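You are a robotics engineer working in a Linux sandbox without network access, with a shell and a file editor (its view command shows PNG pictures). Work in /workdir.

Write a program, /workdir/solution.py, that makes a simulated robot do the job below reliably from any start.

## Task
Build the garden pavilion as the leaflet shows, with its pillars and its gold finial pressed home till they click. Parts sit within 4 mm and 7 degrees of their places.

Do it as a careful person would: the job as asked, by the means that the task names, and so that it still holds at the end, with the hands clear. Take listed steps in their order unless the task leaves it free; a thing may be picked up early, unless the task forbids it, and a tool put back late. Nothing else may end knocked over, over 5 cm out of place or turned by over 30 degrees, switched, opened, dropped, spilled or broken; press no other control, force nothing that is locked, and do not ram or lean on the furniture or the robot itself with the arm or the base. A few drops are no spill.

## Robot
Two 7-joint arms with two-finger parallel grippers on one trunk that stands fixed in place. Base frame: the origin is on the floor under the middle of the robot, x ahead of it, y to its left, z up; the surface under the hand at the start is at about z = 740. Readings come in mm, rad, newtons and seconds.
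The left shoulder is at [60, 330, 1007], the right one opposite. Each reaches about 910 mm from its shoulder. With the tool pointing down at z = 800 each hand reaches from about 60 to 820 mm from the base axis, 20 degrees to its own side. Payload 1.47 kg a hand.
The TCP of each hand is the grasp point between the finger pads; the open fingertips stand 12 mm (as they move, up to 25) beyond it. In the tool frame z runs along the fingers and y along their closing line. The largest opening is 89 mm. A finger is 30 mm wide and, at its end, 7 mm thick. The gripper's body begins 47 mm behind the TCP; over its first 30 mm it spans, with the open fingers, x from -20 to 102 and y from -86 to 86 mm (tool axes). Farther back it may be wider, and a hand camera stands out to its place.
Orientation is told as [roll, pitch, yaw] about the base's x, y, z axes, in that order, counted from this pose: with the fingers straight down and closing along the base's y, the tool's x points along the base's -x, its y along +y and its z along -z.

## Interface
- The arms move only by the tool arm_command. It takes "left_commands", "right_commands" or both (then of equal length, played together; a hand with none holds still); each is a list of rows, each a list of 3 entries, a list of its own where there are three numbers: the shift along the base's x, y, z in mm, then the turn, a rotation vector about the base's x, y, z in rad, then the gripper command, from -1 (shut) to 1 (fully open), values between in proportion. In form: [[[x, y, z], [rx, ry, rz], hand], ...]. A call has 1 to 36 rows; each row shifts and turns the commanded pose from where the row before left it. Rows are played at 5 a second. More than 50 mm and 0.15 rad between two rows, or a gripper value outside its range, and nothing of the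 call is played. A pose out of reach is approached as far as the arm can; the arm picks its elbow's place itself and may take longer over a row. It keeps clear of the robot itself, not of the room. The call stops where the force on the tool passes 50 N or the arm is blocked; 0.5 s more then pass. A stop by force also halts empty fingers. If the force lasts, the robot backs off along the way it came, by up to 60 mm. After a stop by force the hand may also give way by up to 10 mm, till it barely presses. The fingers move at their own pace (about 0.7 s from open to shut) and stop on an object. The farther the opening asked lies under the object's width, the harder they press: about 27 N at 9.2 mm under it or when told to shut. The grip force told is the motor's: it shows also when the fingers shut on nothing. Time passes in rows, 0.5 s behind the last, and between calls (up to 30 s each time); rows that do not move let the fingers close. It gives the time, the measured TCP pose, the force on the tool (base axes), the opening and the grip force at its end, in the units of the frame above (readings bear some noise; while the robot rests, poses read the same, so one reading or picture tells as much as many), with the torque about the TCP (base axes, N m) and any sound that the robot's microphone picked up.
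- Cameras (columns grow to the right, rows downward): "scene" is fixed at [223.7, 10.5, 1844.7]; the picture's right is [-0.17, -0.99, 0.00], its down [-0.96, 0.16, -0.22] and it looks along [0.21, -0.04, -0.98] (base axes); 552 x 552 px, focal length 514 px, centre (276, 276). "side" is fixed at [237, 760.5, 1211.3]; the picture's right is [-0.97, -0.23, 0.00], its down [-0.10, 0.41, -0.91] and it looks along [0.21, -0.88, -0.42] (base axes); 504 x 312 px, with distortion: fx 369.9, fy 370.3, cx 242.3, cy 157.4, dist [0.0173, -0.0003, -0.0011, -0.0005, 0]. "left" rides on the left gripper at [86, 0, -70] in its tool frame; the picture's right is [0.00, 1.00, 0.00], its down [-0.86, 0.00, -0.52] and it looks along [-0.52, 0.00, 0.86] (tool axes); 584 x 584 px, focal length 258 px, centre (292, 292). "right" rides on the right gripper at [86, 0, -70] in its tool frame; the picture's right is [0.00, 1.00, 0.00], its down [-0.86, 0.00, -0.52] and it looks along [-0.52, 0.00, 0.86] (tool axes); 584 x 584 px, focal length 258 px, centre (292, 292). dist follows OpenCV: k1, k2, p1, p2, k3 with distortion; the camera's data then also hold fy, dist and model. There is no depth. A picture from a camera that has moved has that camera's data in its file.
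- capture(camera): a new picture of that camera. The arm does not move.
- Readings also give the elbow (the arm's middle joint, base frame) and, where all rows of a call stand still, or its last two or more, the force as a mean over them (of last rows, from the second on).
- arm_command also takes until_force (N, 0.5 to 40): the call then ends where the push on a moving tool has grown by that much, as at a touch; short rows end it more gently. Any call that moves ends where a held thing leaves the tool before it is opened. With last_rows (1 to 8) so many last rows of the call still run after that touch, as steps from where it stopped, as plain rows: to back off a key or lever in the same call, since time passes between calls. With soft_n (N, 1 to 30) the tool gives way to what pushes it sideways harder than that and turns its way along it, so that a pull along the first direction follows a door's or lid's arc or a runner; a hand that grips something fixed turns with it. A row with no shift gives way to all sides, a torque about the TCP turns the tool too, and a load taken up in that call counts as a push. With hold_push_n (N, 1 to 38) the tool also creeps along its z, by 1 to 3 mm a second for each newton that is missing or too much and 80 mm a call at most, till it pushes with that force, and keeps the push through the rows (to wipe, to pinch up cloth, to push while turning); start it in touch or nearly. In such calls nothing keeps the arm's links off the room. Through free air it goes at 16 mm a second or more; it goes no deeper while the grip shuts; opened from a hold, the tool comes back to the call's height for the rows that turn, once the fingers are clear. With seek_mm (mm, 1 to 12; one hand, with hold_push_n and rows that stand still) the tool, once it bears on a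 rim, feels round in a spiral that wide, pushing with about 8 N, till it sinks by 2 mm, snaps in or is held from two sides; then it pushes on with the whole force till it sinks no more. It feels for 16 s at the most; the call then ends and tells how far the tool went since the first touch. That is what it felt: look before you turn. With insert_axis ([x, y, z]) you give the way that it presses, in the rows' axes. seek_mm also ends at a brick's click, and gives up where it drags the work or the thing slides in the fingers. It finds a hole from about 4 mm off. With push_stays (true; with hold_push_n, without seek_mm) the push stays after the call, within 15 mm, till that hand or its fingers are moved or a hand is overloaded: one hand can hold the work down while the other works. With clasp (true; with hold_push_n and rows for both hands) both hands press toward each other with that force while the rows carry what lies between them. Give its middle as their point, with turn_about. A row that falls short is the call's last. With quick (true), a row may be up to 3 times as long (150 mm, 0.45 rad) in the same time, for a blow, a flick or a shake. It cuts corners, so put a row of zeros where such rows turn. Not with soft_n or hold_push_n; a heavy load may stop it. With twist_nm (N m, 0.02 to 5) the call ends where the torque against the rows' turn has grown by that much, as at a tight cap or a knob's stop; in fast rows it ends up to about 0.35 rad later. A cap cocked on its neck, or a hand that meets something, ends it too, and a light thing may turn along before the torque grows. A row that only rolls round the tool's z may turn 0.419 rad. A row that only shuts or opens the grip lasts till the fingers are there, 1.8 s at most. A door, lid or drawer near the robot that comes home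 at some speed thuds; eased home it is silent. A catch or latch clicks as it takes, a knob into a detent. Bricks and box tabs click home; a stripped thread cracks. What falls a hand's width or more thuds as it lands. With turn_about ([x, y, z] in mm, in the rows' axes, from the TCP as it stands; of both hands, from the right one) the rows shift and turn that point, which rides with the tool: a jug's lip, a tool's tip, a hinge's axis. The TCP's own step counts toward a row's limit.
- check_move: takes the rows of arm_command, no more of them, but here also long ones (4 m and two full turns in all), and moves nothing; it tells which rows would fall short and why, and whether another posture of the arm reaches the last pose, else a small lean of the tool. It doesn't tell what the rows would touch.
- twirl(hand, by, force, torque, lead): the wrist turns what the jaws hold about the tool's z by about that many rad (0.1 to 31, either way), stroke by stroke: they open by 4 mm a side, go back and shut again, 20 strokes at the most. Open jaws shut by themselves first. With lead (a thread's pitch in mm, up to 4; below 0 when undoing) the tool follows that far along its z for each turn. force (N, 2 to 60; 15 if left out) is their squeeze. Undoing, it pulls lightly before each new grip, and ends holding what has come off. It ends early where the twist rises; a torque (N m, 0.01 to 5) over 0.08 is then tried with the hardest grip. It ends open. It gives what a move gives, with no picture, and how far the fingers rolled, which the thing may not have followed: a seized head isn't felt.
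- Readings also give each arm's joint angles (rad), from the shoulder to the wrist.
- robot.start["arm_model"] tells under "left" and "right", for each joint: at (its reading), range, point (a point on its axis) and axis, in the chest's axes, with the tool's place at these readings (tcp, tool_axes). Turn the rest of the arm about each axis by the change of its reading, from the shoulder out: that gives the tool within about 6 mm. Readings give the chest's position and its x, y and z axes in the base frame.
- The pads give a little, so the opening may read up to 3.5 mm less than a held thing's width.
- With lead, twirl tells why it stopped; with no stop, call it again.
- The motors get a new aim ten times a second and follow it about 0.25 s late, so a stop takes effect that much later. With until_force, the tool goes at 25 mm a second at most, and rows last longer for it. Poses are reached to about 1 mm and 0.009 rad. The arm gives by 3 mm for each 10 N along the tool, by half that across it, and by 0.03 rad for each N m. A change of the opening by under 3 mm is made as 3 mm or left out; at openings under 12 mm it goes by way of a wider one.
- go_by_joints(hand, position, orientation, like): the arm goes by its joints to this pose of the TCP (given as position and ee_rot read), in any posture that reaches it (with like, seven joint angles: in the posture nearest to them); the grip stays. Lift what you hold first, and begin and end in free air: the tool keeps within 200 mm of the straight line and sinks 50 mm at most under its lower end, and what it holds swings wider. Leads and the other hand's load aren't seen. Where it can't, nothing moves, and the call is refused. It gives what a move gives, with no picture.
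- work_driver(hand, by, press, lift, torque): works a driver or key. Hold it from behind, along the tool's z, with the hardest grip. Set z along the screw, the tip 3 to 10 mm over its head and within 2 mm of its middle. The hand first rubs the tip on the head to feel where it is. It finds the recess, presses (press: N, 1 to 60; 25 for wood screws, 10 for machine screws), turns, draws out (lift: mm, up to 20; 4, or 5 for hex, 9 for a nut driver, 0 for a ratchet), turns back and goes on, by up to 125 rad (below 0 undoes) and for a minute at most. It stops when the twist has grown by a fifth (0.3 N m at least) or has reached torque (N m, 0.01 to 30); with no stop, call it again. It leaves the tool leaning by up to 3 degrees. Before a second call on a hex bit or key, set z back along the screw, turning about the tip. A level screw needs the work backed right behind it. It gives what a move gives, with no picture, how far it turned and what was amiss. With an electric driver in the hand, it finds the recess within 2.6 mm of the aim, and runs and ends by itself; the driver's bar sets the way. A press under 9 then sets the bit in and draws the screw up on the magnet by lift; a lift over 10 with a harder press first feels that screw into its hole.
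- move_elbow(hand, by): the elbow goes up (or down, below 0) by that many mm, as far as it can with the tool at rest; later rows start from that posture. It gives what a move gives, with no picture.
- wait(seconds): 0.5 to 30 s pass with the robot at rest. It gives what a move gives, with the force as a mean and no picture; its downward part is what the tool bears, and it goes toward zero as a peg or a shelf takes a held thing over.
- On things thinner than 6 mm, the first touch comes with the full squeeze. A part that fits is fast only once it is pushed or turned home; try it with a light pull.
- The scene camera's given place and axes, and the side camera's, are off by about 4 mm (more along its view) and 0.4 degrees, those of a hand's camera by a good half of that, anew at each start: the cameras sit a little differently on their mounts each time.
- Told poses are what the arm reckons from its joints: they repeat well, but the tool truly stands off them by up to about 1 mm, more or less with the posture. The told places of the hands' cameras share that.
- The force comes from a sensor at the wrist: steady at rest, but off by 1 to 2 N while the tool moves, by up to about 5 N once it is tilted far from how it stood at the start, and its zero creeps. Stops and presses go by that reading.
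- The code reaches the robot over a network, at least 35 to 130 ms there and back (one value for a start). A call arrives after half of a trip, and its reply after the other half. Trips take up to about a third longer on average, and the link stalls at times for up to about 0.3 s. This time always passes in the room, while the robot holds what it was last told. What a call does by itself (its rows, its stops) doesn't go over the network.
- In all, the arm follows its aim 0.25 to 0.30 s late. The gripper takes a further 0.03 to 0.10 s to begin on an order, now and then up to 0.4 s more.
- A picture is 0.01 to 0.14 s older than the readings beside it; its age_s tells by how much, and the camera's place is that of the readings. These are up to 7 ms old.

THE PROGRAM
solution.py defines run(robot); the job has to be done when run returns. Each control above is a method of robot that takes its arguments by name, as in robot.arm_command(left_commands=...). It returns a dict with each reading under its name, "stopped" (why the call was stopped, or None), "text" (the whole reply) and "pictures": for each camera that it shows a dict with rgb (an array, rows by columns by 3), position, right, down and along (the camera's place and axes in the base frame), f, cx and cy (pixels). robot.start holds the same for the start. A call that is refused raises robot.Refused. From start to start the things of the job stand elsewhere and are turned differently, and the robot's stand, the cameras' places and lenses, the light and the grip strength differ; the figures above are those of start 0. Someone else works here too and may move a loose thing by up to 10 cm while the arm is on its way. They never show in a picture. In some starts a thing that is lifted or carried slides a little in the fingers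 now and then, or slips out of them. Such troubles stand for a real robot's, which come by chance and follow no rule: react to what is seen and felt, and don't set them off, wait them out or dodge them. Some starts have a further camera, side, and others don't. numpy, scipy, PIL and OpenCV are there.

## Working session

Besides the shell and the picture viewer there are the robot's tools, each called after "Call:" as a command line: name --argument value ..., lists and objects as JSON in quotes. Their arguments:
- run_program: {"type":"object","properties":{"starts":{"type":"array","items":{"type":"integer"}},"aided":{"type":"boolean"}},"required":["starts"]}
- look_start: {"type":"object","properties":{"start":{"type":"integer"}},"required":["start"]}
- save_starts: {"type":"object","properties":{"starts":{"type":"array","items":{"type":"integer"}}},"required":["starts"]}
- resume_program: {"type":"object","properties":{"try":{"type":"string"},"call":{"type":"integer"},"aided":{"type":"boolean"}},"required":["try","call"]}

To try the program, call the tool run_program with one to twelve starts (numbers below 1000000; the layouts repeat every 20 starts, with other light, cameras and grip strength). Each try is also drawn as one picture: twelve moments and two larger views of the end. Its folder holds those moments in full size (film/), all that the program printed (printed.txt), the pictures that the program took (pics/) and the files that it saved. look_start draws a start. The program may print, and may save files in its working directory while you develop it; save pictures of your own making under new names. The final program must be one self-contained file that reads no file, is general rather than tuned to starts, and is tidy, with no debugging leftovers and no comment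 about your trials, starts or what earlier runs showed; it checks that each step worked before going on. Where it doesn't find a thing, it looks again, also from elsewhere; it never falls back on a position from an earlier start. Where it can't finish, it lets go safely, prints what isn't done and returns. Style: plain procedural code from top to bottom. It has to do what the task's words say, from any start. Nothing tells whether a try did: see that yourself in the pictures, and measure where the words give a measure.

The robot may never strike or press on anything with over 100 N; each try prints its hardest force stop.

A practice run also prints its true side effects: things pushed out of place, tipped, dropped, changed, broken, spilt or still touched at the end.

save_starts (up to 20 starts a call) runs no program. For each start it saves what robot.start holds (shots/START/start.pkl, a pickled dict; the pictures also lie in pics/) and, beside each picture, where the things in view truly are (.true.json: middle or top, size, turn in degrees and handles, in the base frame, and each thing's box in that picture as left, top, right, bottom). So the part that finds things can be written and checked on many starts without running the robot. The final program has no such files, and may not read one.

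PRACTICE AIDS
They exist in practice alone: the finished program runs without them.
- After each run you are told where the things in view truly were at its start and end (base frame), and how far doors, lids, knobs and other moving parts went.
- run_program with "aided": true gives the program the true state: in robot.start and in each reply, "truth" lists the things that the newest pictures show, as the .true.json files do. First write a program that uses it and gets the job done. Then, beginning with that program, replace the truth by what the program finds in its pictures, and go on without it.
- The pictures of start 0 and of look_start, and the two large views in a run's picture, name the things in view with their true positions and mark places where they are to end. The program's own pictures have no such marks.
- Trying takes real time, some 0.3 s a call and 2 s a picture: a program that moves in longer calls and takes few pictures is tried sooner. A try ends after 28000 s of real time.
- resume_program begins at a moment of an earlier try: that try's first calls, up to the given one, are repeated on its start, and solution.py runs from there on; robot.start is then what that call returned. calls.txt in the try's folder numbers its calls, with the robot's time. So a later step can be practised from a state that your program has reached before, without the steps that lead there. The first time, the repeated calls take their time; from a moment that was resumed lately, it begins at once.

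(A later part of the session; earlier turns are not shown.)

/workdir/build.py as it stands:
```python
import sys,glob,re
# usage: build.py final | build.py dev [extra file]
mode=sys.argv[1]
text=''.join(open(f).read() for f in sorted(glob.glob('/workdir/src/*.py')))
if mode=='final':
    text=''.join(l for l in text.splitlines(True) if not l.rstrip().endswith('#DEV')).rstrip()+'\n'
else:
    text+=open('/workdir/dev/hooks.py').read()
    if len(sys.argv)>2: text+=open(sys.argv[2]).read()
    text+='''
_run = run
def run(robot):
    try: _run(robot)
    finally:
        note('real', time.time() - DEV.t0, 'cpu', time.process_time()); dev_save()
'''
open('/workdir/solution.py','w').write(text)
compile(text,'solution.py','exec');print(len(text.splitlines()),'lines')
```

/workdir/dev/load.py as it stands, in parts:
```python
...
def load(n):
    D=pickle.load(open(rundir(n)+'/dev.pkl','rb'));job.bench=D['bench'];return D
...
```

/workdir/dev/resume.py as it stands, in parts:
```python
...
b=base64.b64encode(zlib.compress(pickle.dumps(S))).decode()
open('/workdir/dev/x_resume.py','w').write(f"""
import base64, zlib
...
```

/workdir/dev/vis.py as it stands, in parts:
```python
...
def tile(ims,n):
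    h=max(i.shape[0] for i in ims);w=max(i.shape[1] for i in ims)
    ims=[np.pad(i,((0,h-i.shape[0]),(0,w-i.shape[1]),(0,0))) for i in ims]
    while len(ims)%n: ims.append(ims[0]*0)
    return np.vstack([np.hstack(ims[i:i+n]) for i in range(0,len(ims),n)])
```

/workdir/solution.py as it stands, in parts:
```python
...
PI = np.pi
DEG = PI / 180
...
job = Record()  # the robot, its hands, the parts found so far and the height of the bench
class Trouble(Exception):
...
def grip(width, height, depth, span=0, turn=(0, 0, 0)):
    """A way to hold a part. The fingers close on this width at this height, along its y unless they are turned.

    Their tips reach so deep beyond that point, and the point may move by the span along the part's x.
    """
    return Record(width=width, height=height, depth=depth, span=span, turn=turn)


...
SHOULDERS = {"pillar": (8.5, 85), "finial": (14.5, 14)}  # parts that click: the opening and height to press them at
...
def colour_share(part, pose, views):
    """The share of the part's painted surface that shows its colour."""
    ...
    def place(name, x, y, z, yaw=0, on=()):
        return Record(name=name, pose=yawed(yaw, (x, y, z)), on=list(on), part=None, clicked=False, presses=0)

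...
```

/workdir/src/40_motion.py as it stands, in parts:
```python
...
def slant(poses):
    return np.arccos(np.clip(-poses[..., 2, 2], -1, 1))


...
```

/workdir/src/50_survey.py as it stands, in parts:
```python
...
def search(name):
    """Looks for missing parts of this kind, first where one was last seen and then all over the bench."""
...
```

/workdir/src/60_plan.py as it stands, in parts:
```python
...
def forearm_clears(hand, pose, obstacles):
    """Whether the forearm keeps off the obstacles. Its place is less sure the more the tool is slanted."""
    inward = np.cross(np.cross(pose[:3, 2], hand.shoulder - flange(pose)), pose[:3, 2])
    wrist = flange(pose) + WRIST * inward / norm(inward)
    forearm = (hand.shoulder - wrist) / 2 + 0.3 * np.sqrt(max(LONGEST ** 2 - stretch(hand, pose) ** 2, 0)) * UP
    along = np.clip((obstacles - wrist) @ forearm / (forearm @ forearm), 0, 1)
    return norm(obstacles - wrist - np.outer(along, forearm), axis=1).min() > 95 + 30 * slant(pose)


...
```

```bash
cd /workdir && cat > /tmp/e.py <<'E'
from dev.ed import *
sub('60','> 95 + 30 * slant(pose)','> 95')
sub('60','"""Whether the forearm keeps off the obstacles. Its place is less sure the more the tool is slanted."""','"""Whether the forearm keeps off the obstacles, even with the elbow somewhat low."""')
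E
python3 -c "exec(open('/tmp/e.py').read())"; nproc; for i in 0 2 10 12 13 15 16 18; do python3 -m dev.t_plan $i & done 2>&1 | cut -c1-260; wait
for a in 22.10:572:594:rail 22.11:184:210:pil 22.11:813:833:rail 22.11:1578:1597:fin 22.12:404:422:rail 22.12:637:657:cap 22.12:789:808:cap 22.13:75:97:tab 22.13:569:592:rail; do (python3 -m dev.t_setup $a 2>&1 | grep "rest\|Error" | sed "s/^/$a/" | tr -s ' ' | cut -c1-170) & done; wait
```

```text
2
13 40 ta:0.1l pi:0.0r pi:0.0r pi:0.0l pi:0.0l ra:1.3r ra:1.2r ra:1.1l ca:0.1l ca:0.1r ca:0.1r ca:1.5l bl:0.7r bl:0.7r gr:0.1l gr:0.1l la:0.1r wi:0.3r sm:0.0r fi:0.9r
16 49 ta:0.1l pi:0.0r pi:0.0l pi:0.0l pi:0.0l ra:1.4l ra:1.3r ra:2.3l ca:0.1l ca:0.1r ca:0.1r ca:2.8l7 bl:0.7r bl:0.7r gr:0.2l gr:0.1l la:0.0r wi:0.3r sm:0.0r fi:0.9r
10 52 ta:0.1r pi:0.0r pi:0.0l pi:0.0l pi:0.0l ra:1.3r ra:1.2l ra:1.2l ca:0.1r ca:0.1r ca:0.1l ca:0.1l bl:0.7l bl:0.7l gr:0.2r gr:0.2r la:0.1r wi:0.3r sm:0.1r fi:0.9r
12 55 ta:0.1r pi:0.0l pi:0.0l pi:0.0l pi:0.0l ra:1.3l ra:1.2l ra:1.2l ca:0.1r ca:0.1l ca:0.1l ca:0.1r bl:0.7r bl:0.7l gr:0.2l gr:0.2l la:0.1r wi:0.3r sm:0.1r fi:0.9r
15 66 ta:0.1l pi:3.2l15 pi:1.1l pi:0.0l pi:0.0l ra:8.8l7 ra:4.5l ra:1.3l ca:0.1r ca:0.1r ca:0.7r ca:4.8l15 bl:0.7r bl:3.3r gr:0.6r gr:0.1l la:0.0r wi:0.2r sm:0.0r fi:0.9r
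2 67 ta:0.1r pi:4.3l15 pi:2.0l7 pi:1.7l7 pi:2.4l7 ra:8.1l7 ra:1.9l ra:1.4l ca:1.5r ca:1.7r ca:1.4l ca:0.1l bl:4.9r7 bl:1.2l gr:2.4r gr:0.2l la:0.1r wi:0.3r sm:0.2r fi:1.2r
18 87 ta:0.1r pi:0.1r pi:1.6r7 pi:1.0l pi:0.0l ra:1.4r ra:1.7r ra:3.9r ca:0.1l ca:0.1r ca:0.1r ca:0.1r bl:0.7r bl:0.7r gr:0.3r gr:0.3r la:0.1r wi:0.3r sm:0.1r fi:0.9r
0 114 ta:0.1r pi:0.3r pi:1.8r7 pi:2.5l7 pi:0.0l ra:1.6r ra:2.2r ra:5.0r ca:0.1r ca:0.1r ca:0.1r ca:5.3r15 bl:0.7r bl:0.7r gr:0.4r gr:0.4r la:0.1r wi:0.3r sm:0.0r fi:0.9r
Still running in the background as job /tmp/bash_jobs.1000/77af63115b4b (pid 32510).
```

```bash
cd /workdir && cat src/*.py | grep -v '#DEV$' | awk 'length>120'; sleep 120; cat /tmp/bash_jobs.1000/77af63115b4b/stdout | tail -n +9; ps aux | grep t_setup | grep -v grep | awk '{print $10,$NF}'
```

```text
                    grips=[grip(5, 28, 11, 8), grip(83, 26, 8, turn=(0, 0, PI / 2)), grip(34, 17, 1.2, 25, (PI / 2, 0, 0))],
        noise = job.random.normal(size=(16 * kept, 6)) * job.random.integers(2, size=(16 * kept, 6)) * spread * 0.75 ** k
    if share > 0.55 and share + colour_share(part, part.pose, views) > 1.1 and off < 3 + 2 * (place.name in SHOULDERS) and turned < 4 * DEG:
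0 114 ta:0.1r pi:0.3r pi:1.8r7 pi:2.5l7 pi:0.0l ra:1.6r ra:2.2r ra:5.0r ca:0.1r ca:0.1r ca:0.1r ca:5.3r15 bl:0.7r bl:0.7r gr:0.4r gr:0.4r la:0.1r wi:0.3r sm:0.0r fi:0.9r
22.11:184:210:pil rest 0 32.7 2 s ('right', 15, 10, array([397.33, 157.17, 755.62]), array([0., 0., 1.]), array([-35., -21., 60., 0.]), array([16.71, 9.65, 22.91]))
22.12:404:422:rail rest 0 30.8 4 s ('left', 83, 10, array([317.88, 252.42, 746.42]), array([0., 0., 1.]), array([ 61., 0., -30., 0.]), array([ -0. , -16.06, 31.42]))
22.13:569:592:rail rest 0 33.2 2 s ('left', 83, 10, array([323.13, 173.98, 745.59]), array([0., 0., 1.]), array([-30., 0., 60., 0.]), array([ 0. , 15.23, 23.48]))
22.13:75:97:tab rest 0 16.4 3 s ('left', 34, 10, array([528.16, -82.11, 748.06]), array([0.24, 0.09, 0.97]), array([-6., -6., 45., 0.]), array([ 0. , 11.24, 28.49]))
```

```bash
cd /workdir && tail -n +13 /tmp/bash_jobs.1000/77af63115b4b/stdout
```

```text
22.13:75:97:tab rest 0 16.4 3 s ('left', 34, 10, array([528.16, -82.11, 748.06]), array([0.24, 0.09, 0.97]), array([-6., -6., 45., 0.]), array([ 0. , 11.24, 28.49]))
```

```bash
cd /workdir && free -m | head -2; for a in 22.10:572:594:rail 22.11:813:833:rail 22.11:1578:1597:fin 22.12:637:657:cap 22.12:789:808:cap; do /usr/bin/env bash -c "timeout 100 python3 -m dev.t_setup $a 2>&1; echo rc \$?" | grep -v found | sed "s/^/$a /" | tr -s ' ' | cut -c1-170; done
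```

```text
               total        used        free      shared  buff/cache   available
Mem:            3987         348        3650          13         206        3638
22.10:572:594:rail find 3 [ 0.01 -0.99 0.16]
22.10:572:594:rail direct inf False 0
22.10:572:594:rail rest 0 27.8 1 s ('left', 83, 10, array([519.27, 355.81, 744.6 ]), array([0., 0., 1.]), array([-21., -0., 60., 0.]), array([ 0. , 13.84, 24.29]))
22.10:572:594:rail rc 0
22.11:813:833:rail find 2 [ 0.02 0.94 -0.35]
22.11:813:833:rail direct inf False 0
22.11:813:833:rail rest 0 18.0 1 s ('left', 83, 10, array([568.85, 323.81, 743.52]), array([0., 0., 1.]), array([-9., -0., 60., 0.]), array([ 0. , 5.48, 29.16]))
22.11:813:833:rail rc 0
22.11:1578:1597:fin find 8 [ 0.37 -0.93 0.08]
22.11:1578:1597:fin direct 21.9 (10, array([-25., 7., 60., 0.])) 0
22.11:1578:1597:fin rest 0 15.8 1 s ('right', 19, 10, array([ 480.46, -266.02, 747.26]), array([ 0.31, -0.22, 0.92]), array([-3., 7., 60., 0.]), array([ 0. , 19.89, 17.27
22.11:1578:1597:fin rc 0
22.12:637:657:cap find 7 [-0.02 -0. -1. ]
22.12:637:657:cap direct inf False 0
22.12:637:657:cap rest 0 inf 1 s False
22.12:637:657:cap rest 90 26.1 1 s ('left', 21, 10, array([483.92, 206.64, 761.28]), array([ 0.25, 0.89, -0.38]), array([59., -1., -7., -0.]), array([ 0. , 14.38, -15.47]
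22.12:637:657:cap rc 0
22.12:789:808:cap find 3 [0.01 1. 0. ]
22.12:789:808:cap direct 20.4 (10, array([-30., -5., 60., 0.])) 0
22.12:789:808:cap rest 0 19.8 2 s ('right', 21, 10, array([310.36, 58.14, 749.97]), array([0.35, 0.16, 0.92]), array([-7., -5., 60., 0.]), array([ 0. , 19.88, 17.27]))
22.12:789:808:cap rc 0
```

```bash
cd /workdir && cat > /tmp/e.py <<'E'
from dev.ed import *
sub('20','''grip(83, 26, 8, turn=(0, 0, PI / 2)), grip(34, 17''','''grip(83, 26, 8, turn=(0, 0, PI / 2)),
                           grip(34, 17''')
sub('30','''        noise = job.random.normal(size=(16 * kept, 6)) * job.random.integers(2, size=(16 * kept, 6)) * spread * 0.75 ** k
''','''        noise = job.random.normal(0, spread * 0.75 ** k, (16 * kept, 6)) * job.random.integers(2, size=(16 * kept, 6))
''')
sub('50','''    if share > 0.55 and share + colour_share(part, part.pose, views) > 1.1 and off < 3 + 2 * (place.name in SHOULDERS) and turned < 4 * DEG:
''','''    shows = share > 0.55 and share + colour_share(part, part.pose, views) > 1.1
    if shows and off < 3 + 2 * (place.name in SHOULDERS) and turned < 4 * DEG:
''')
E
python3 -c "exec(open('/tmp/e.py').read())"; python3 -m dev.t_setup 22.11:813:833:rail | cut -c1-100; python3 build.py final; grep -n "note(\|dev_\|DEV" solution.py; df -h /workdir | tail -1; du -sh runs
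```

```text
[0] found railing 0.819 [500.8  392.02 753.2 ] 111 NOTE
find 3 [ 0.02  0.94 -0.35]
 direct inf False 0
 rest 0 18.0 1 s ('left', 83, 10, array([568.85, 323.81, 743.52]), array([0., 0., 1.]), array([-9., 
1611 lines
/dev/vda        252G   11G   71G  13% /
8.6G	runs
```

Call:
run_program --starts '[50,51,52,53,54,55]'

```text
start 50: the program ran to its end; ended at 1033 s after 738 calls; force stops 0; side effects: none; picture: runs/023_start50/film.png
truly, at the start (base frame, mm): stone terrace middle [369.0, -116.0, 755.0], turned -176.0 degrees; tiny round table middle [291.0, 43.0, 760.0], turned -89.0 degrees; gold capital middle [295.0, 270.0, 752.0], turned -104.0 degrees; gold capital middle [290.0, 201.0, 752.0], turned -89.0 degrees; gold capital middle [290.0, 149.0, 752.0], turned -89.0 degrees; gold capital middle [291.0, 97.0, 752.0], turned -89.0 degrees; lattice railing middle [407.0, 263.0, 763.0], turned 1.0 degrees; lattice railing middle [408.0, 225.0, 763.0], turned 1.0 degrees; lattice railing middle [408.0, 187.0, 763.0], turned 1.0 degrees; blue beam middle [408.0, 149.0, 751.0], turned 1.0 degrees; blue beam middle [409.0, 73.0, 751.0], turned 1.0 degrees; green beam middle [409.0, 111.0, 751.0], turned 1.0 degrees; green beam middle [409.0, 35.0, 751.0], turned 1.0 degrees; large roof middle [462.0, -460.0, 778.0], turned -88.0 degrees; window storey middle [310.0, -488.0, 761.0], turned -88.0 degrees; small roof middle [316.0, -345.0, 776.0], turned -88.0 degrees
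truly, at the end (base frame, mm): stone terrace middle [369.0, -116.0, 755.0], turned -176.0 degrees; tiny round table middle [369.0, -128.0, 778.0], turned -92.0 degrees; gold capital middle [417.0, -75.0, 855.0], turned -147.0 degrees; gold capital middle [422.0, -175.0, 855.0], turned -122.0 degrees; gold capital middle [317.0, -81.0, 855.0], turned -100.0 degrees; gold capital middle [323.0, -181.0, 855.0], turned -102.0 degrees; lattice railing middle [373.0, -178.0, 781.0], turned 3.0 degrees; lattice railing middle [419.0, -125.0, 781.0], turned -86.0 degrees; lattice railing middle [320.0, -132.0, 781.0], turned -87.0 degrees; blue beam middle [420.0, -124.0, 866.0], turned -86.0 degrees; blue beam middle [320.0, -131.0, 866.0], turned -86.0 degrees; green beam middle [373.0, -178.0, 877.0], turned 4.0 degrees; green beam middle [367.0, -78.0, 877.0], turned 4.0 degrees; large roof middle [370.0, -127.0, 896.0], turned -86.0 degrees; window storey middle [370.0, -127.0, 928.0], turned -86.0 degrees; small roof middle [370.0, -127.0, 964.0], turned -86.0 degrees
The pavilion is built.

start 51: the program ran to its end; ended at 1082 s after 756 calls; force stops 0; side effects: none; picture: runs/023_start51/film.png
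truly, at the start (base frame, mm): stone terrace middle [474.0, -36.0, 755.0], turned 178.0 degrees; tiny round table middle [376.0, 156.0, 760.0], turned -91.0 degrees; gold capital middle [380.0, 366.0, 752.0], turned -91.0 degrees; gold capital middle [379.0, 314.0, 752.0], turned -91.0 degrees; gold capital middle [378.0, 262.0, 752.0], turned -91.0 degrees; gold capital middle [377.0, 210.0, 752.0], turned -91.0 degrees; lattice railing middle [498.0, 373.0, 763.0], turned -1.0 degrees; lattice railing middle [498.0, 335.0, 763.0], turned -1.0 degrees; lattice railing middle [497.0, 297.0, 763.0], turned -1.0 degrees; blue beam middle [496.0, 259.0, 751.0], turned -1.0 degrees; blue beam middle [495.0, 183.0, 751.0], turned -1.0 degrees; green beam middle [495.0, 221.0, 751.0], turned -1.0 degrees; green beam middle [494.0, 145.0, 751.0], turned -1.0 degrees; large roof middle [566.0, -357.0, 778.0], turned -86.0 degrees; window storey middle [407.0, -414.0, 761.0], turned -71.0 degrees; small roof middle [416.0, -247.0, 776.0], turned -86.0 degrees
truly, at the end (base frame, mm): stone terrace middle [474.0, -36.0, 755.0], turned 178.0 degrees; tiny round table middle [474.0, -49.0, 778.0], turned -104.0 degrees; gold capital middle [523.0, -100.0, 855.0], turned -127.0 degrees; gold capital middle [426.0, 3.0, 855.0], turned -124.0 degrees; gold capital middle [422.0, -97.0, 855.0], turned -99.0 degrees; gold capital middle [526.0, 0.0, 855.0], turned -100.0 degrees; lattice railing middle [473.0, -98.0, 781.0], turned -2.0 degrees; lattice railing middle [524.0, -50.0, 781.0], turned -92.0 degrees; lattice railing middle [424.0, -47.0, 781.0], turned -91.0 degrees; blue beam middle [524.0, -50.0, 866.0], turned -92.0 degrees; blue beam middle [424.0, -47.0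, 866.0], turned -92.0 degrees; green beam middle [473.0, -98.0, 877.0], turned -2.0 degrees; green beam middle [476.0, 2.0, 877.0], turned -2.0 degrees; large roof middle [474.0, -48.0, 896.0], turned -92.0 degrees; window storey middle [474.0, -48.0, 928.0], turned -92.0 degrees; small roof middle [474.0, -48.0, 964.0], turned -92.0 degrees
The pavilion is built.

start 52: the program ran to its end; ended at 1028 s after 746 calls; force stops 0; side effects: none; picture: runs/023_start52/film.png
truly, at the start (base frame, mm): stone terrace middle [345.0, -91.0, 755.0], turned -93.0 degrees; tiny round table middle [297.0, 50.0, 760.0], turned -90.0 degrees; gold capital middle [311.0, 356.0, 746.0], turned 104.0 degrees; gold capital middle [297.0, 208.0, 752.0], turned -90.0 degrees; gold capital middle [297.0, 156.0, 752.0], turned -90.0 degrees; gold capital middle [297.0, 104.0, 752.0], turned -90.0 degrees; lattice railing middle [415.0, 269.0, 763.0], turned 0.0 degrees; lattice railing middle [415.0, 231.0, 763.0], turned 0.0 degrees; lattice railing middle [415.0, 193.0, 763.0], turned 0.0 degrees; blue beam middle [415.0, 155.0, 751.0], turned 0.0 degrees; blue beam middle [415.0, 79.0, 751.0], turned 0.0 degrees; green beam middle [415.0, 117.0, 751.0], turned 0.0 degrees; green beam middle [415.0, 41.0, 751.0], turned 0.0 degrees; large roof middle [460.0, -439.0, 778.0], turned -86.0 degrees; window storey middle [319.0, -464.0, 761.0], turned 167.0 degrees; small roof middle [310.0, -330.0, 776.0], turned -86.0 degrees
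truly, at the end (base frame, mm): stone terrace middle [345.0, -91.0, 755.0], turned -93.0 degrees; tiny round table middle [357.0, -92.0, 778.0], turned -86.0 degrees; gold capital middle [310.0, -39.0, 855.0], turned 48.0 degrees; gold capital middle [404.0, -144.0, 855.0], turned -130.0 degrees; gold capital middle [305.0, -139.0, 855.0], turned -132.0 degrees; gold capital middle [410.0, -44.0, 855.0], turned -80.0 degrees; lattice railing middle [354.0, -142.0, 781.0], turned -3.0 degrees; lattice railing middle [359.0, -42.0, 781.0], turned -3.0 degrees; lattice railing middle [407.0, -95.0, 781.0], turned -93.0 degrees; blue beam middle [354.0, -141.0, 866.0], turned -3.0 degrees; blue beam middle [361.0, -42.0, 866.0], turned -4.0 degrees; green beam middle [408.0, -94.0, 877.0], turned -93.0 degrees; green beam middle [307.0, -89.0, 877.0], turned -94.0 degrees; large roof middle [357.0, -92.0, 896.0], turned -94.0 degrees; window storey middle [357.0, -91.0, 928.0], turned 176.0 degrees; small roof middle [356.0, -91.0, 964.0], turned -94.0 degrees
The pavilion is built.

start 53: the program ran to its end; ended at 1087 s after 732 calls; force stops 0; side effects: none; picture: runs/023_start53/film.png
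truly, at the start (base frame, mm): stone terrace middle [403.0, -162.0, 755.0], turned -71.0 degrees; tiny round table middle [294.0, 0.0, 760.0], turned -91.0 degrees; gold capital middle [394.0, 307.0, 746.0], turned 132.0 degrees; gold capital middle [295.0, 158.0, 752.0], turned -91.0 degrees; gold capital middle [294.0, 106.0, 752.0], turned -91.0 degrees; gold capital middle [294.0, 54.0, 752.0], turned -91.0 degrees; lattice railing middle [414.0, 218.0, 763.0], turned -1.0 degrees; lattice railing middle [413.0, 180.0, 763.0], turned -1.0 degrees; lattice railing middle [413.0, 142.0, 763.0], turned -1.0 degrees; blue beam middle [412.0, 104.0, 751.0], turned -1.0 degrees; blue beam middle [412.0, 28.0, 751.0], turned -1.0 degrees; green beam middle [412.0, 66.0, 751.0], turned -1.0 degrees; green beam middle [411.0, -10.0, 751.0], turned -1.0 degrees; large roof middle [471.0, -501.0, 778.0], turned -84.0 degrees; window storey middle [322.0, -539.0, 761.0], turned -84.0 degrees; small roof middle [317.0, -397.0, 776.0], turned -84.0 degrees
truly, at the end (base frame, mm): stone terrace middle [402.0, -162.0, 755.0], turned -71.0 degrees; tiny round table middle [414.0, -158.0, 778.0], turned -94.0 degrees; gold capital middle [382.0, -222.0, 855.0], turned 62.0 degrees; gold capital middle [445.0, -94.0, 855.0], turned -152.0 degrees; gold capital middle [351.0, -126.0, 855.0], turned -152.0 degrees; gold capital middle [477.0, -189.0, 855.0], turned -137.0 degrees; lattice railing middle [461.0, -143.0, 781.0], turned -71.0 degrees; lattice railing middle [399.0, -110.0, 781.0], turned 18.0 degrees; lattice railing middle [430.0, -205.0, 781.0], turned 19.0 degrees; blue beam middle [398.0, -110.0, 866.0], turned 19.0 degrees; blue beam middle [430.0, -206.0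, 866.0], turned 18.0 degrees; green beam middle [367.0, -174.0, 877.0], turned 109.0 degrees; green beam middle [461.0, -142.0, 877.0], turned 109.0 degrees; large roof middle [414.0, -158.0, 896.0], turned -71.0 degrees; window storey middle [415.0, -157.0, 928.0], turned -71.0 degrees; small roof middle [415.0, -156.0, 964.0], turned -72.0 degrees
The pavilion is built.

start 54: the program ran to its end; ended at 1031 s after 698 calls; force stops 0; side effects: none; picture: runs/023_start54/film.png
truly, at the start (base frame, mm): stone terrace middle [526.0, 37.0, 755.0], turned -80.0 degrees; tiny round table middle [341.0, 208.0, 760.0], turned -92.0 degrees; gold capital middle [384.0, 416.0, 752.0], turned -116.0 degrees; gold capital middle [348.0, 365.0, 752.0], turned -92.0 degrees; gold capital middle [346.0, 313.0, 752.0], turned -92.0 degrees; gold capital middle [344.0, 261.0, 752.0], turned -92.0 degrees; lattice railing middle [468.0, 422.0, 763.0], turned -2.0 degrees; lattice railing middle [467.0, 384.0, 763.0], turned -2.0 degrees; lattice railing middle [465.0, 346.0, 763.0], turned -2.0 degrees; blue beam middle [464.0, 308.0, 751.0], turned -2.0 degrees; blue beam middle [461.0, 232.0, 751.0], turned -2.0 degrees; green beam middle [462.0, 270.0, 751.0], turned -2.0 degrees; green beam middle [459.0, 194.0, 751.0], turned -2.0 degrees; large roof middle [510.0, -297.0, 778.0], turned -91.0 degrees; window storey middle [370.0, -291.0, 761.0], turned 7.0 degrees; small roof middle [370.0, -174.0, 776.0], turned -91.0 degrees
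truly, at the end (base frame, mm): stone terrace middle [526.0, 37.0, 755.0], turned -80.0 degrees; tiny round table middle [538.0, 39.0, 778.0], turned -95.0 degrees; gold capital middle [596.0, -1.0, 855.0], turned -154.0 degrees; gold capital middle [480.0, 79.0, 855.0], turned -113.0 degrees; gold capital middle [498.0, -19.0, 855.0], turned -141.0 degrees; gold capital middle [577.0, 97.0, 855.0], turned -105.0 degrees; lattice railing middle [528.0, 88.0, 781.0], turned 10.0 degrees; lattice railing middle [546.0, -10.0, 781.0], turned 10.0 degrees; lattice railing middle [587.0, 48.0, 781.0], turned -80.0 degrees; blue beam middle [547.0, -10.0, 866.0], turned 10.0 degrees; blue beam middle [528.0, 88.0, 866.0], turned 10.0 degrees; green beam middle [587.0, 48.0, 877.0], turned -80.0 degrees; green beam middle [489.0, 31.0, 877.0], turned -80.0 degrees; large roof middle [539.0, 40.0, 896.0], turned -80.0 degrees; window storey middle [539.0, 40.0, 928.0], turned 11.0 degrees; small roof middle [539.0, 40.0, 964.0], turned -80.0 degrees
The pavilion is built.

start 55: the program ran to its end; ended at 1459 s after 1024 calls; force stops 0; side effects: none; picture: runs/023_start55/film.png
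truly, at the start (base frame, mm): stone terrace middle [563.0, -78.0, 755.0], turned -70.0 degrees; tiny round table middle [397.0, 100.0, 760.0], turned -90.0 degrees; gold capital middle [545.0, 387.0, 746.0], turned -118.0 degrees; gold capital middle [397.0, 258.0, 752.0], turned -90.0 degrees; gold capital middle [397.0, 206.0, 752.0], turned -90.0 degrees; gold capital middle [397.0, 154.0, 752.0], turned -90.0 degrees; lattice railing middle [515.0, 319.0, 763.0], turned 0.0 degrees; lattice railing middle [515.0, 281.0, 763.0], turned 0.0 degrees; lattice railing middle [515.0, 243.0, 763.0], turned 0.0 degrees; blue beam middle [515.0, 205.0, 751.0], turned 0.0 degrees; blue beam middle [515.0, 129.0, 751.0], turned 0.0 degrees; green beam middle [515.0, 167.0, 751.0], turned 0.0 degrees; green beam middle [515.0, 91.0, 751.0], turned 0.0 degrees; large roof middle [575.0, -416.0, 778.0], turned -94.0 degrees; window storey middle [393.0, -454.0, 761.0], turned -103.0 degrees; small roof middle [441.0, -286.0, 776.0], turned -94.0 degrees
truly, at the end (base frame, mm): stone terrace middle [563.0, -78.0, 755.0], turned -70.0 degrees; tiny round table middle [575.0, -74.0, 778.0], turned -101.0 degrees; gold capital middle [639.0, -104.0, 855.0], turned -153.0 degrees; gold capital middle [545.0, -138.0, 855.0], turned -140.0 degrees; gold capital middle [604.0, -10.0, 855.0], turned -41.0 degrees; gold capital middle [511.0, -44.0, 855.0], turned -135.0 degrees; lattice railing middle [592.0, -121.0, 781.0], turned 20.0 degrees; lattice railing middle [558.0, -27.0, 781.0], turned 20.0 degrees; lattice railing middle [621.0, -57.0, 781.0], turned 110.0 degrees; blue beam middle [558.0, -27.0, 866.0], turned 20.0 degrees; blue beam middle [592.0, -121.0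, 866.0], turned 20.0 degrees; green beam middle [527.0, -91.0, 877.0], turned -70.0 degrees; green beam middle [622.0, -57.0, 877.0], turned 110.0 degrees; large roof middle [576.0, -74.0, 896.0], turned -70.0 degrees; window storey middle [576.0, -73.0, 928.0], turned -70.0 degrees; small roof middle [576.0, -73.0, 964.0], turned -70.0 degrees
Setback: the railing slipped out of the fingers
Setback: the railing slipped out of the fingers
Setback: the capital is no longer where it was
The pavilion is built.
```

```bash
cd /workdir && W=170 ./lg 22.10 466 475 all; head -c 1500 runs/023_start55/calls.txt; ls runs/023_start55; ls runs/023_start55/pics | head -5; cat runs/023_start55/printed.txt | tail -5
```

```text
[466] pick look railing 0.904 1.0 [407.86 186.69 744.23] [0.18 -1.48 0.2] 0.083
[467] . r 0 sag 0 side 2 t 700.9 [406.2 186.8 827.2] err [-1.6 0.2 -0.6] [-0. 4. -0.] F [0.6 0.6 0.1] w 14.9 
[468] pick look railing 0.99 1.0 [407.88 186.86 745.11] [0.02 0.17 0.89] 0.476
[469] . r 5 {'until_force': 4} t 703.7 [409. 187. 816.3] err [0.9 0.1 0.8] [0. -5. 2.] F [0.7 0.6 0.] w 14.9 
[470] . r 9 {'until_force': 4} t 706.1 [409. 187.3 786.6] err [0.9 0.4 0.3] [-2. 3. 2.] F [0.5 0.6 0.3] w 14.9 
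[471] . r 2 t 707.4 [409. 187.2 786.5] err [0. -0.1 -0.1] [0. 0. 0.] F [0.5 0.6 0.3] w 4.9 
[472] load [1. 1. 1. 1. 1.] [-0.2 -0.29 -0.51 -0.39 -0.03 -0.04] 
[473] . r 6 t 709.7 [409.6 187.4 804.2] err [0.4 0. 1.8] [-1. -2. 1.] F [0.7 0.5 2.2] w 0.0 
[473] TROUBLE the railing slipped out of the fingers
[474] . r 0 sag -0 side 0 t 710.8 [394.8 155.7 788.4] err [0.7 91.3 -109.3] [-59. 39. 479.] F [-2.5 -1.4 -9.6] w 0.0 stopped (right hand): the held thing left the tool; t
[474] TROUBLE the right hand did not arrive
[475] . r 4 t 712.3 [407.3 166.8 874.4] err [12.5 11.1 32.5] [51. -36. -8.] F [0.6 0.4 0.3] w 0.0 
[475] TROUBLE the right hand did not arrive
1 1.8 s go_by_joints
2 3.6 s go_by_joints
3 5.4 s go_by_joints
4 6.8 s go_by_joints
5 6.8 s capture
6 9.3 s go_by_joints
7 9.3 s capture
8 11.7 s go_by_joints
9 11.7 s capture
10 14.2 s go_by_joints
11 14.2 s capture
12 18.6 s go_by_joints
13 18.6 s capture
14 20.1 s go_by_joints
15 20.2 s capture
16 21.7 s go_by_joints
17 23.4 s go_by_joints
18 23.5 s capture
19 25.0 s go_by_joints
20 25.1 s capture
21 26.9 s go_by_joints
22 28.5 s go_by_joints
23 28.5 s capture
24 30.0 s go_by_joints
25 30.1 s capture
26 32.5 s go_by_joints
27 33.5 s go_by_joints
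28 33.6 s capture
29 36.9 s go_by_joints
30 36.9 s capture
31 39.2 s go_by_joints
32 39.2 s capture
33 41.8 s go_by_joints
34 41.8 s capture
35 51.8 s go_by_joints
36 53.8 s go_by_joints
37 55.4 s go_by_joints
38 57.6 s go_by_joints
39 58.9 s go_by_joints
40 60.2 s go_by_joints
41 62.0 s go_by_joints
42 62.0 s capture
43 64.2 s go_by_joints
44 65.6 s go_by_joints
45 65.6 s capture
46 67.9 s go_by_joints
47 68.0 s capture
48 70.0 s go_by_joints
49 70.1 s capture
50 72.3 s go_by_joints
51 72.4 s capture
52 73.8 s go_by_joints
53 75.2 s go_by_joints
54 75.2 s capture
55 77.9 s go_by_joints
56 79.9 s go_by_joints
57 80.0 s capture
58 83.3 s go_by_joints
59 83.3 s capture
60 85.7 s go_by_joints
61 85.7 s capture
62 88.2 s go_by_joints
63 88.2 s capture
64 95.3 s arm_command
65 97.3 s go_by_joints
66 99.2 s go_by_joints
67 99.2 s capture
68 100.4 s go_by_joints
69 100.5 s capture
70 102.2 s arm_command
71 104.8 s arm_command
72 106.0 s acalls.txt
film
film.png
pics
printed.txt
solution.py
000_left.json
000_left.png
000_right.json
000_right.png
000_scene.json
Setback: the railing slipped out of the fingers
Setback: the railing slipped out of the fingers
Setback: the capital is no longer where it was
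The pavilion is built.
```

View /workdir/runs/023_start55/film.png

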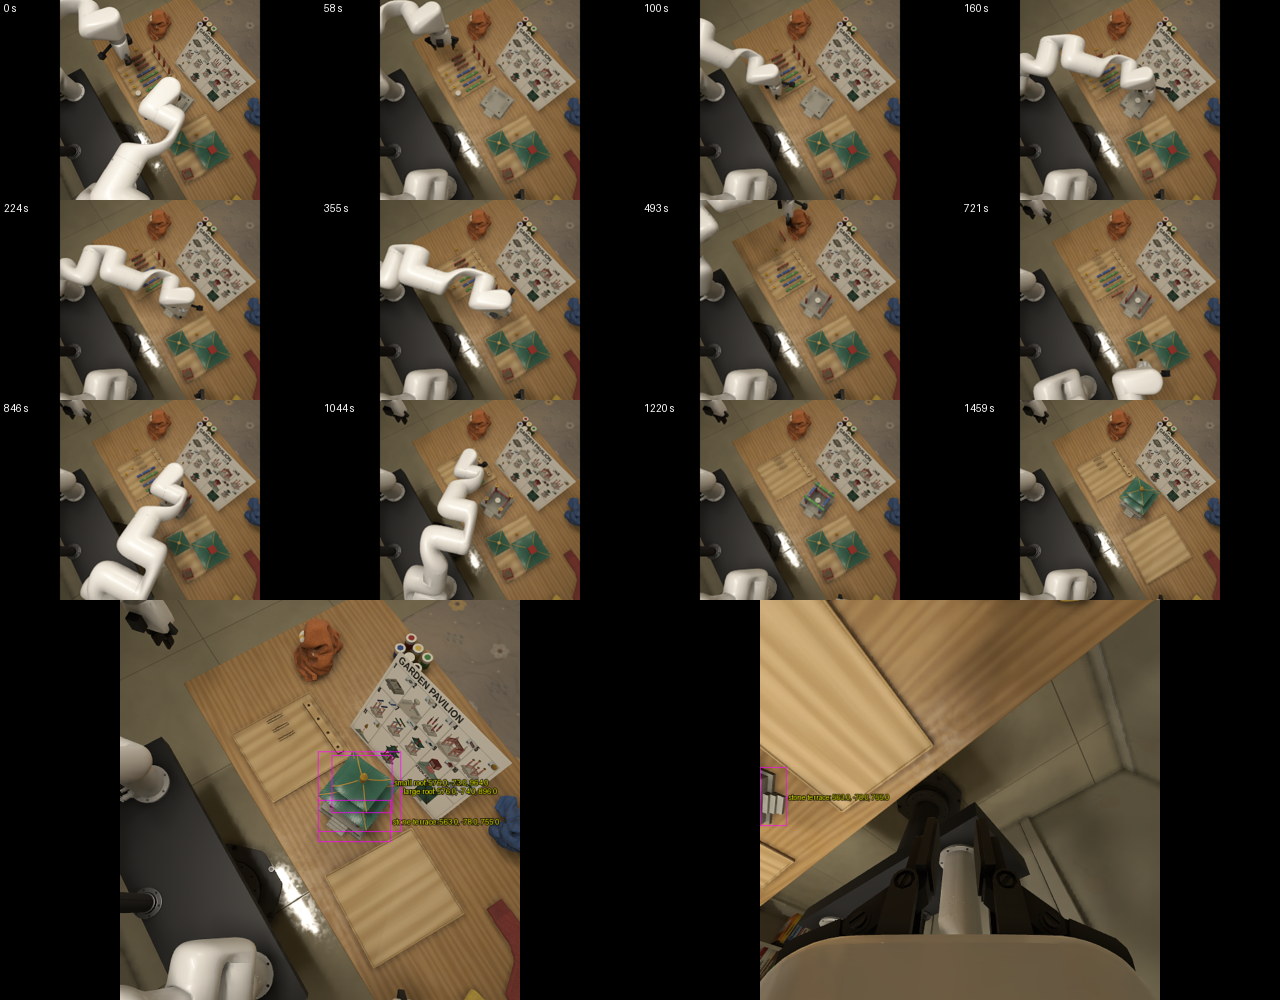

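```bash
cd /workdir && cat > dev/pics.py <<'E'
# pics.py RUN.START t0 t1 [n...]: list the pictures between two times, or tile the numbered ones
import sys,glob,json,cv2,numpy as np
sys.path.insert(0,'/workdir/dev')
from vis import tile
r,s=sys.argv[1].split('.');d=f'/workdir/runs/{int(r):03d}_start{s}'
caps=[l.split() for l in open(d+'/calls.txt') if 'capture' in l]
F=[f for f in sorted(glob.glob(d+'/pics/*.png'),key=lambda f:int(f.split('/')[-1].split('_')[0])) if '/000_' not in f]
if sys.argv[2]=='show':
    ims=[]
    for n in sys.argv[3:]:
        im=cv2.resize(cv2.imread(F[int(n)]),(440,440));cv2.putText(im,f'{n} call {caps[int(n)][0]}',(3,14),0,.5,(255,255,255));ims.append(im)
    cv2.imwrite('/workdir/pics/a.png',tile(ims,3))
else:
    print(' | '.join(f"{i}:c{c[0]} {f.split('_')[-1][0]} {np.round(json.load(open(f[:-3]+'json'))['position']).astype(int).tolist()}".replace(', ',',') for i,(c,f) in enumerate(zip(caps,F)) if float(sys.argv[2])<=float(c[1])<=float(sys.argv[3])))
E
python3 dev/pics.py 23.55 370 830
```

```text
70:c268 l [663,-95,907] | 71:c270 l [662,-94,903] | 72:c274 l [662,-94,970] | 73:c278 l [582,-123,1010] | 74:c283 l [523,282,917] | 75:c285 l [602,282,900] | 76:c296 r [543,-209,1013] | 77:c298 r [709,-113,1012] | 78:c300 r [623,58,1011] | 79:c302 r [446,-17,1011] | 80:c309 l [415,185,1009] | 81:c311 l [606,175,1010] | 82:c313 l [628,366,1010] | 83:c315 l [437,398,1010] | 84:c317 l [433,410,1009] | 85:c319 l [624,385,1010] | 86:c321 l [610,194,1011] | 87:c323 l [417,196,1009] | 88:c327 l [516,218,878] | 89:c329 l [514,180,816] | 90:c341 l [602,453,914] | 91:c350 l [569,328,1010] | 92:c352 l [754,377,1010] | 93:c354 l [715,566,1010] | 94:c356 l [524,537,1010] | 95:c359 l [634,458,911] | 96:c361 l [635,538,894] | 97:c371 l [565,-28,1044] | 98:c373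 l [639,3,1018] | 99:c375 l [638,3,973] | 100:c377 l [639,3,960] | 101:c379 l [638,4,968] | 102:c381 l [638,2,965] | 103:c384 l [638,2,892] | 104:c386 l [638,3,889] | 105:c388 l [639,3,886] | 106:c392 l [638,3,918] | 107:c395 l [564,-24,1003] | 108:c404 r [447,-18,1012] | 109:c406 r [623,58,1012] | 110:c408 r [710,-114,1012] | 111:c410 r [542,-210,1012] | 112:c417 l [524,244,917] | 113:c419 l [602,245,900] | 114:c435 r [446,-17,1011] | 115:c437 r [622,57,1012] | 116:c439 r [708,-115,1012] | 117:c441 r [541,-210,1012] | 118:c449 l [572,154,1012] | 119:c451 l [731,49,1012] | 120:c453 l [634,-117,1011] | 121:c455 l [464,-30,1012] | 122:c457 l [567,40,1011] | 123:c459 l [736,-8,1012] | 124:c461 l [799,171,1012] | 125:c463 l [637,241,1011] | 126:c468 l [577,106,912] | 127:c472 l [672,108,961] | 128:c484 l [507,152,846] | 129:c490 l [484,172,1012] | 130:c492 l [636,54,1012] | 131:c494 l [528,-104,1012] | 132:c496 l [363,-5,1012] | 133:c506 r [505,32,911] | 134:c509 r [582,26,943] | 135:c517 r [618,-50,1046] | 136:c519 r [592,24,1030] | 137:c521 r [591,26,980] | 138:c523 r [592,24,977] | 139:c526 r [592,24,903] | 140:c528 r [591,24,900] | 141:c532 r [590,25,965] | 142:c535 r [618,-48,1001] | 143:c537 r [445,-17,1012] | 144:c539 r [623,57,1011] | 145:c541 r [709,-115,1012] | 146:c543 r [541,-210,1012] | 147:c548 r [402,160,903] | 148:c550 r [447,222,878] | 149:c558 r [515,-41,1064] | 150:c560 r [590,-15,1004] | 151:c562 r [590,-14,990] | 152:c564 r [591,-15,987] | 153:c566 r [590,-15,984] | 154:c570 r [590,-15,1001] | 155:c572 r [516,-42,1031]
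```

```bash
cd /workdir && python3 dev/pics.py 23.55 show 75 88 89 113 126 127; sed -n '285,296p;419,435p' runs/023_start55/calls.txt | tr '\n' ';'; grep -h -B3 "TROUBLE the .* slipped out" runs/0*/log.txt | grep -B0 -c TROUBLE; for f in runs/0*/log.txt; do awk -v f=$f '/dropping/{d=NR} /TROUBLE the .* slipped out/{ if (!d || NR-d>8) print f, $0}' $f; done
```

```text
285 397.0 s capture;286 398.7 s arm_command;287 401.1 s arm_command;288 402.5 s arm_command;289 404.3 s arm_command;290 405.5 s arm_command;291 407.3 s go_by_joints;292 408.5 s go_by_joints;293 410.2 s go_by_joints;294 412.0 s go_by_joints;295 413.6 s go_by_joints;296 413.7 s capture;419 589.7 s capture;420 591.4 s arm_command;421 593.8 s arm_command;422 595.0 s arm_command;423 596.8 s arm_command;424 597.9 s arm_command;425 599.3 s go_by_joints;426 601.0 s go_by_joints;427 603.2 s go_by_joints;428 604.5 s go_by_joints;429 606.5 s go_by_joints;430 607.8 s go_by_joints;431 609.1 s go_by_joints;432 610.4 s go_by_joints;433 611.9 s go_by_joints;434 613.4 s go_by_joints;435 613.5 s capture;83
runs/020_start27/log.txt [600] TROUBLE the railing slipped out of the fingers
runs/021_start41/log.txt [598] TROUBLE the large roof slipped out of the fingers
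runs/022_start10/log.txt [473] TROUBLE the railing slipped out of the fingers
runs/022_start12/log.txt [1273] TROUBLE the small roof slipped out of the fingers
```

View /workdir/pics/a.png

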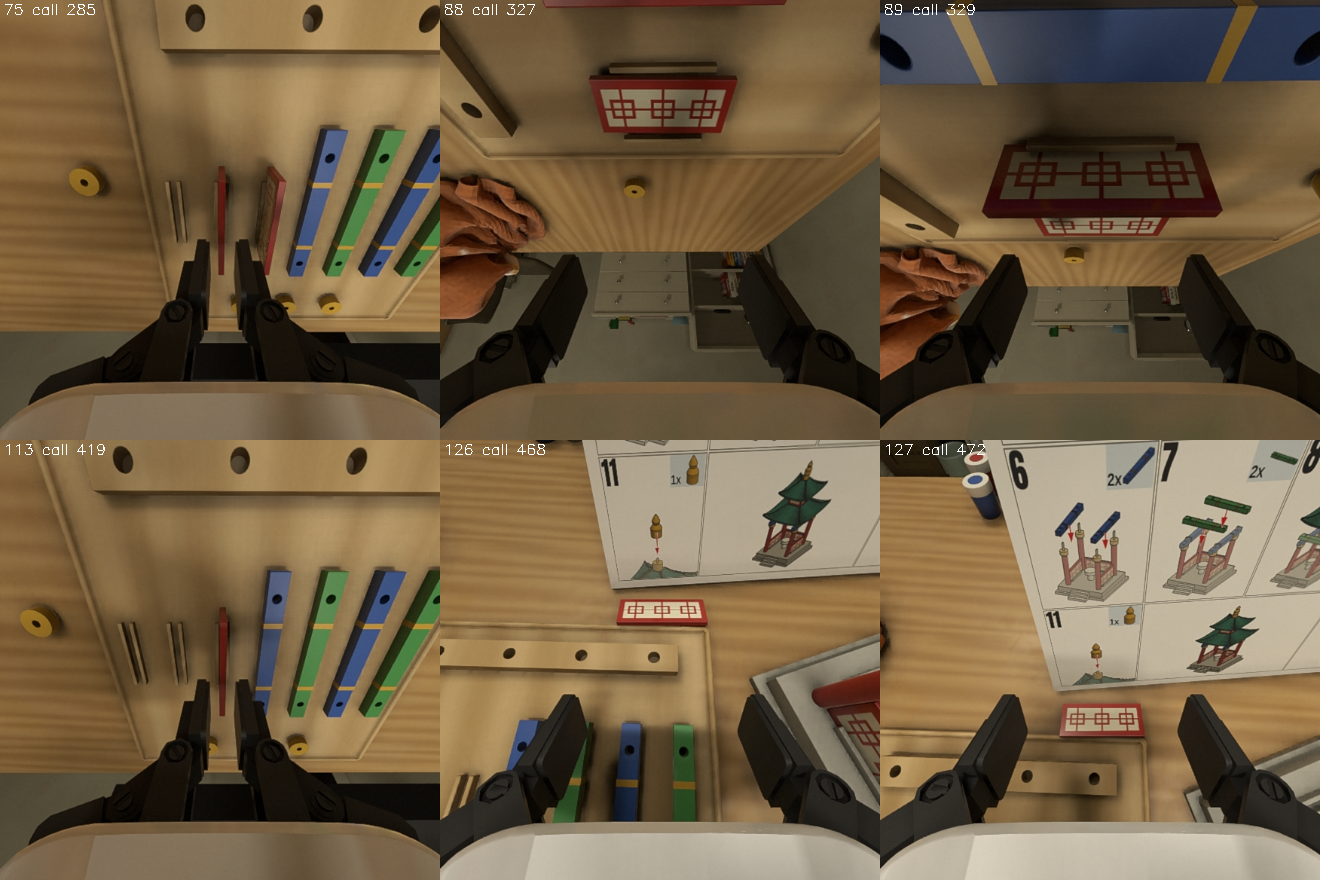

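```bash
cd /workdir && W=150 ./lg 20.27 594 602 all; python3 - <<'E'
import re,glob,collections,numpy as np
W=collections.defaultdict(list);S=collections.Counter();N=collections.Counter();mag=collections.defaultdict(list)
for f in sorted(glob.glob('/workdir/runs/0*/log.txt')):
    if int(f.split('/')[-2][:3])<12: continue
    name=None;held=False
    for l in open(f):
        m=re.search(r'===== (.*?) (left|right)',l)
        if m: name=m[1];held=False;N[name]+=1;slid=False
        if '  load [' in l and not held and name: held=True;ws=[];W[name].append(ws)
        if 'SLID' in l and name and not name.startswith('set') and not slid:
            S[name]+=1;slid=True;mag[name].append((f.split('/')[-2][1:].replace('_start','.'),re.findall(r'\[([^]]*)\]',l)[-1].split()[2]))
        m=re.search(r' w ([\d.]+) ',l)
        if m and held:
            if ws and abs(float(m[1])-ws[0])>4: name=None;held=False
            else: ws.append(float(m[1]))
for n,v in W.items():
    if n.startswith('set'): continue
    v=[w for w in v if w];print(n,N[n],'slid',S[n],'w',np.percentile([min(w) for w in v],[0,5,50,100]).round(1),mag[n])
E
```

```text
[594] pick look railing 0.841 1.0 [506.54 279.23 745.79] [0.2 1.09 -0.17] 0.369
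[595] . l 5 {'until_force': 4} t 925.4 [505.8 278.7 817.] err [-0.6 -0.4 0.1] [-2. 0. 1.] F [0.4 0.3 0.4] w 14.8 
[596] . l 9 {'until_force': 4} t 927.8 [506.5 278.8 787.6] err [0.1 -0.3 0.5] [-2. 0. 1.] F [0.5 0.1 0.4] w 14.8 
[597] . l 2 t 929.0 [506.6 278.8 787.7] err [0.1 0. 0.1] [0. 0. 0.] F [0.5 0.1 0.6] w 4.8 
[598] load [0.96 0.96 0.96 0.96 0.96] [0.15 0.57 0.15 0.34 -0.14 -0.21] 
[599] . l 6 t 931.2 [507. 279.1 803.4] err [0.4 0.2 -0.2] [-1. -1. -2.] F [0.4 0. 0.3] w 4.8 
[600] . l 4 t 932.6 [506.8 279.1 846.6] err [-0.2 0. -0.2] [2. -0. 0.] F [0.6 0.1 0.3] w 0.0 stopped in row 4 (left hand): the held thing left the too
[600] TROUBLE the railing slipped out of the fingers
[601] . l 0 sag -1 side 7 t 934.6 [493.5 136. 894.2] err [-0.2 -0. 0.] [-0. -3. -0.] F [0.5 0.1 0.3] w 0.0 
[602] . l 0 sag 0 side 7 t 936.6 [481. -7.4 941.7] err [0.5 -0.3 -0.] [2. -2. 3.] F [0.6 0.2 0.3] w 0.0 
large roof 33 slid 1 w [ 0.  39.9 40.  40.2] [('21.48', '6.04')]
window storey 25 slid 2 w [49.9 49.9 50.  50.2] [('16.27', '5.2'), ('21.47', '6.58')]
small roof 25 slid 0 w [17.8 17.8 18.  18.2] []
finial 21 slid 0 w [17.9 18.3 18.5 18.9] []
table 52 slid 1 w [32.7 32.7 33.5 34. ] [('17.35', '12.22')]
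pillar 137 slid 1 w [14.7 14.7 14.8 14.9] [('17.36', '1.63')]
railing 103 slid 13 w [0.  4.7 4.8 5. ] [('13.10', '9.16'), ('15.10', '2.7'), ('15.25', '4.7'), ('15.35', '3.45'), ('16.27', '1.75'), ('17.35', '1.81'), ('17.36', '4.71'), ('17.38', '11.75'), ('17.38', '2.87'), ('20.23', '3.35'), ('20.27', '4.62'), ('21.41', '11.22'), ('21.48', '-1.56')]
capital 138 slid 3 w [19.1 19.2 19.7 20.9] [('20.27', '-4.72'), ('21.48', '-0.86'), ('22.10', '-3.12')]
blue beam 52 slid 0 w [13.9 13.9 14.  14.1] []
green beam 56 slid 0 w [13.9 13.9 14.  14.1] []
```

```bash
cd /workdir && cat dev/x_low.py dev/x_drop.py odd sm
```

```text
DEV.dropped = {}; DEV.rng = None
DEV.P = {'table': 1, 'pillar': .6, 'railing': 1, 'capital': .6, 'blue beam': .3, 'green beam': .3, 'large roof': .3, 'small roof': 1}
def dev_fault(hand, place, stage):
    if DEV.rng is None: DEV.rng = np.random.default_rng(int(abs(job.terrace.pose[0, 3]) * 1000) + DEV.calls)
    if stage or id(hand.load) in DEV.dropped or hand.load.strayed or DEV.rng.random() > DEV.P.get(place.name, 1): return
    DEV.dropped[id(hand.load)] = hand.load
    u = DEV.rng.uniform(0, 50)
    slide(hand, shifted(hand.pose @ frame(turn=DEV.rng.normal(size=3) * 0.02), np.r_[DEV.rng.normal(size=2) * 1, u]), 20)
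    note('NOTE dropping', round(u), (hand.pose @ hand.load_pose)[:3, 3].round())
    part, hand.load = hand.load, None
    set_grip(hand, hand.width + 4); slide(hand, raised(hand.pose, 50), 20); hand.load = part
    set_grip(hand, 0)
DEV.dropped = {}; DEV.rng = None
DEV.P = {'table': .6, 'pillar': .4, 'railing': .4, 'capital': .4, 'blue beam': .4, 'green beam': .4, 'large roof': .3, 'small roof': .3}
def dev_fault(hand, place, stage):
    if DEV.rng is None: DEV.rng = np.random.default_rng(int(abs(job.terrace.pose[0, 3]) * 1000) + DEV.calls)
    if stage or id(hand.load) in DEV.dropped or hand.load.strayed or DEV.rng.random() > DEV.P.get(place.name, .6): return
    DEV.dropped[id(hand.load)] = hand.load
    goal = aim(hand, place, hand.load.kind.gates[0][0] + HEADROOM); u = DEV.rng.uniform(.1, 1)
    travel(hand, placed(hand.pose, (1 - u) * hand.pose[:3, 3] + u * goal[:3, 3]))
    note('NOTE dropping', round(u, 2), (hand.pose @ hand.load_pose)[:3, 3].round())
    part, hand.load = hand.load, None
    set_grip(hand, hand.width + 4); hand.load = part
    set_grip(hand, 0)
#!/bin/bash
# odd RUN : only the unusual lines of each start
for d in /workdir/runs/$(printf %03d $1)_start*; do s=${d##*start}; echo "-- $s"; /workdir/sm $1.$s | awk '{n=gsub(/\]h/,"]h")} n>'${2:-2}' || /TROUBLE|REFUSED|NOTE|False.*False/ || /(\[| )-?([4-9]|[1-9][0-9])\.[0-9]*( [-0-9.]+)*\] SLID/' | sed -E 's/load \[[^]]*\] //g' | cut -c1-${W:-330}; done
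#!/bin/bash
# sm RUN.START : one line per part
/workdir/lg $1 ${2:-0} ${3:-99999} | grep -v "NOTE inspect 0.[6-9]" | grep -E "=====|lowered|TROUBLE|pressed|real|search|gone|REFUSED|SLID|PLACED|NOTE" | sed -E 's/^\[[0-9]+\] lowered (\[[^]]*\]) ([0-9]+) ([-0-9]+\.[0-9])[0-9]* .*/\1f\2 h\3/; s/\[-?0\. -?0\.\]//; s/f3 //; s/^\[[0-9]+\] pressed (\w+) \[[^ ]+ [^ ]+ ([^]]+)\].*/\1 \2N/; s/^\[[0-9]+\] PLACED [a-z ]+ ([0-9na.]+) \[[^]]*\] (\[[^]]*\]).*/OK \1 \2/; s/(===== [a-z ]+[0-9]\.[0-9])[0-9]* -?0\.0$/\1/' | cut -c1-170 | awk '/=====/{print ""} {printf "%s | ", $0}' | sed 's/===== //'; echo
```

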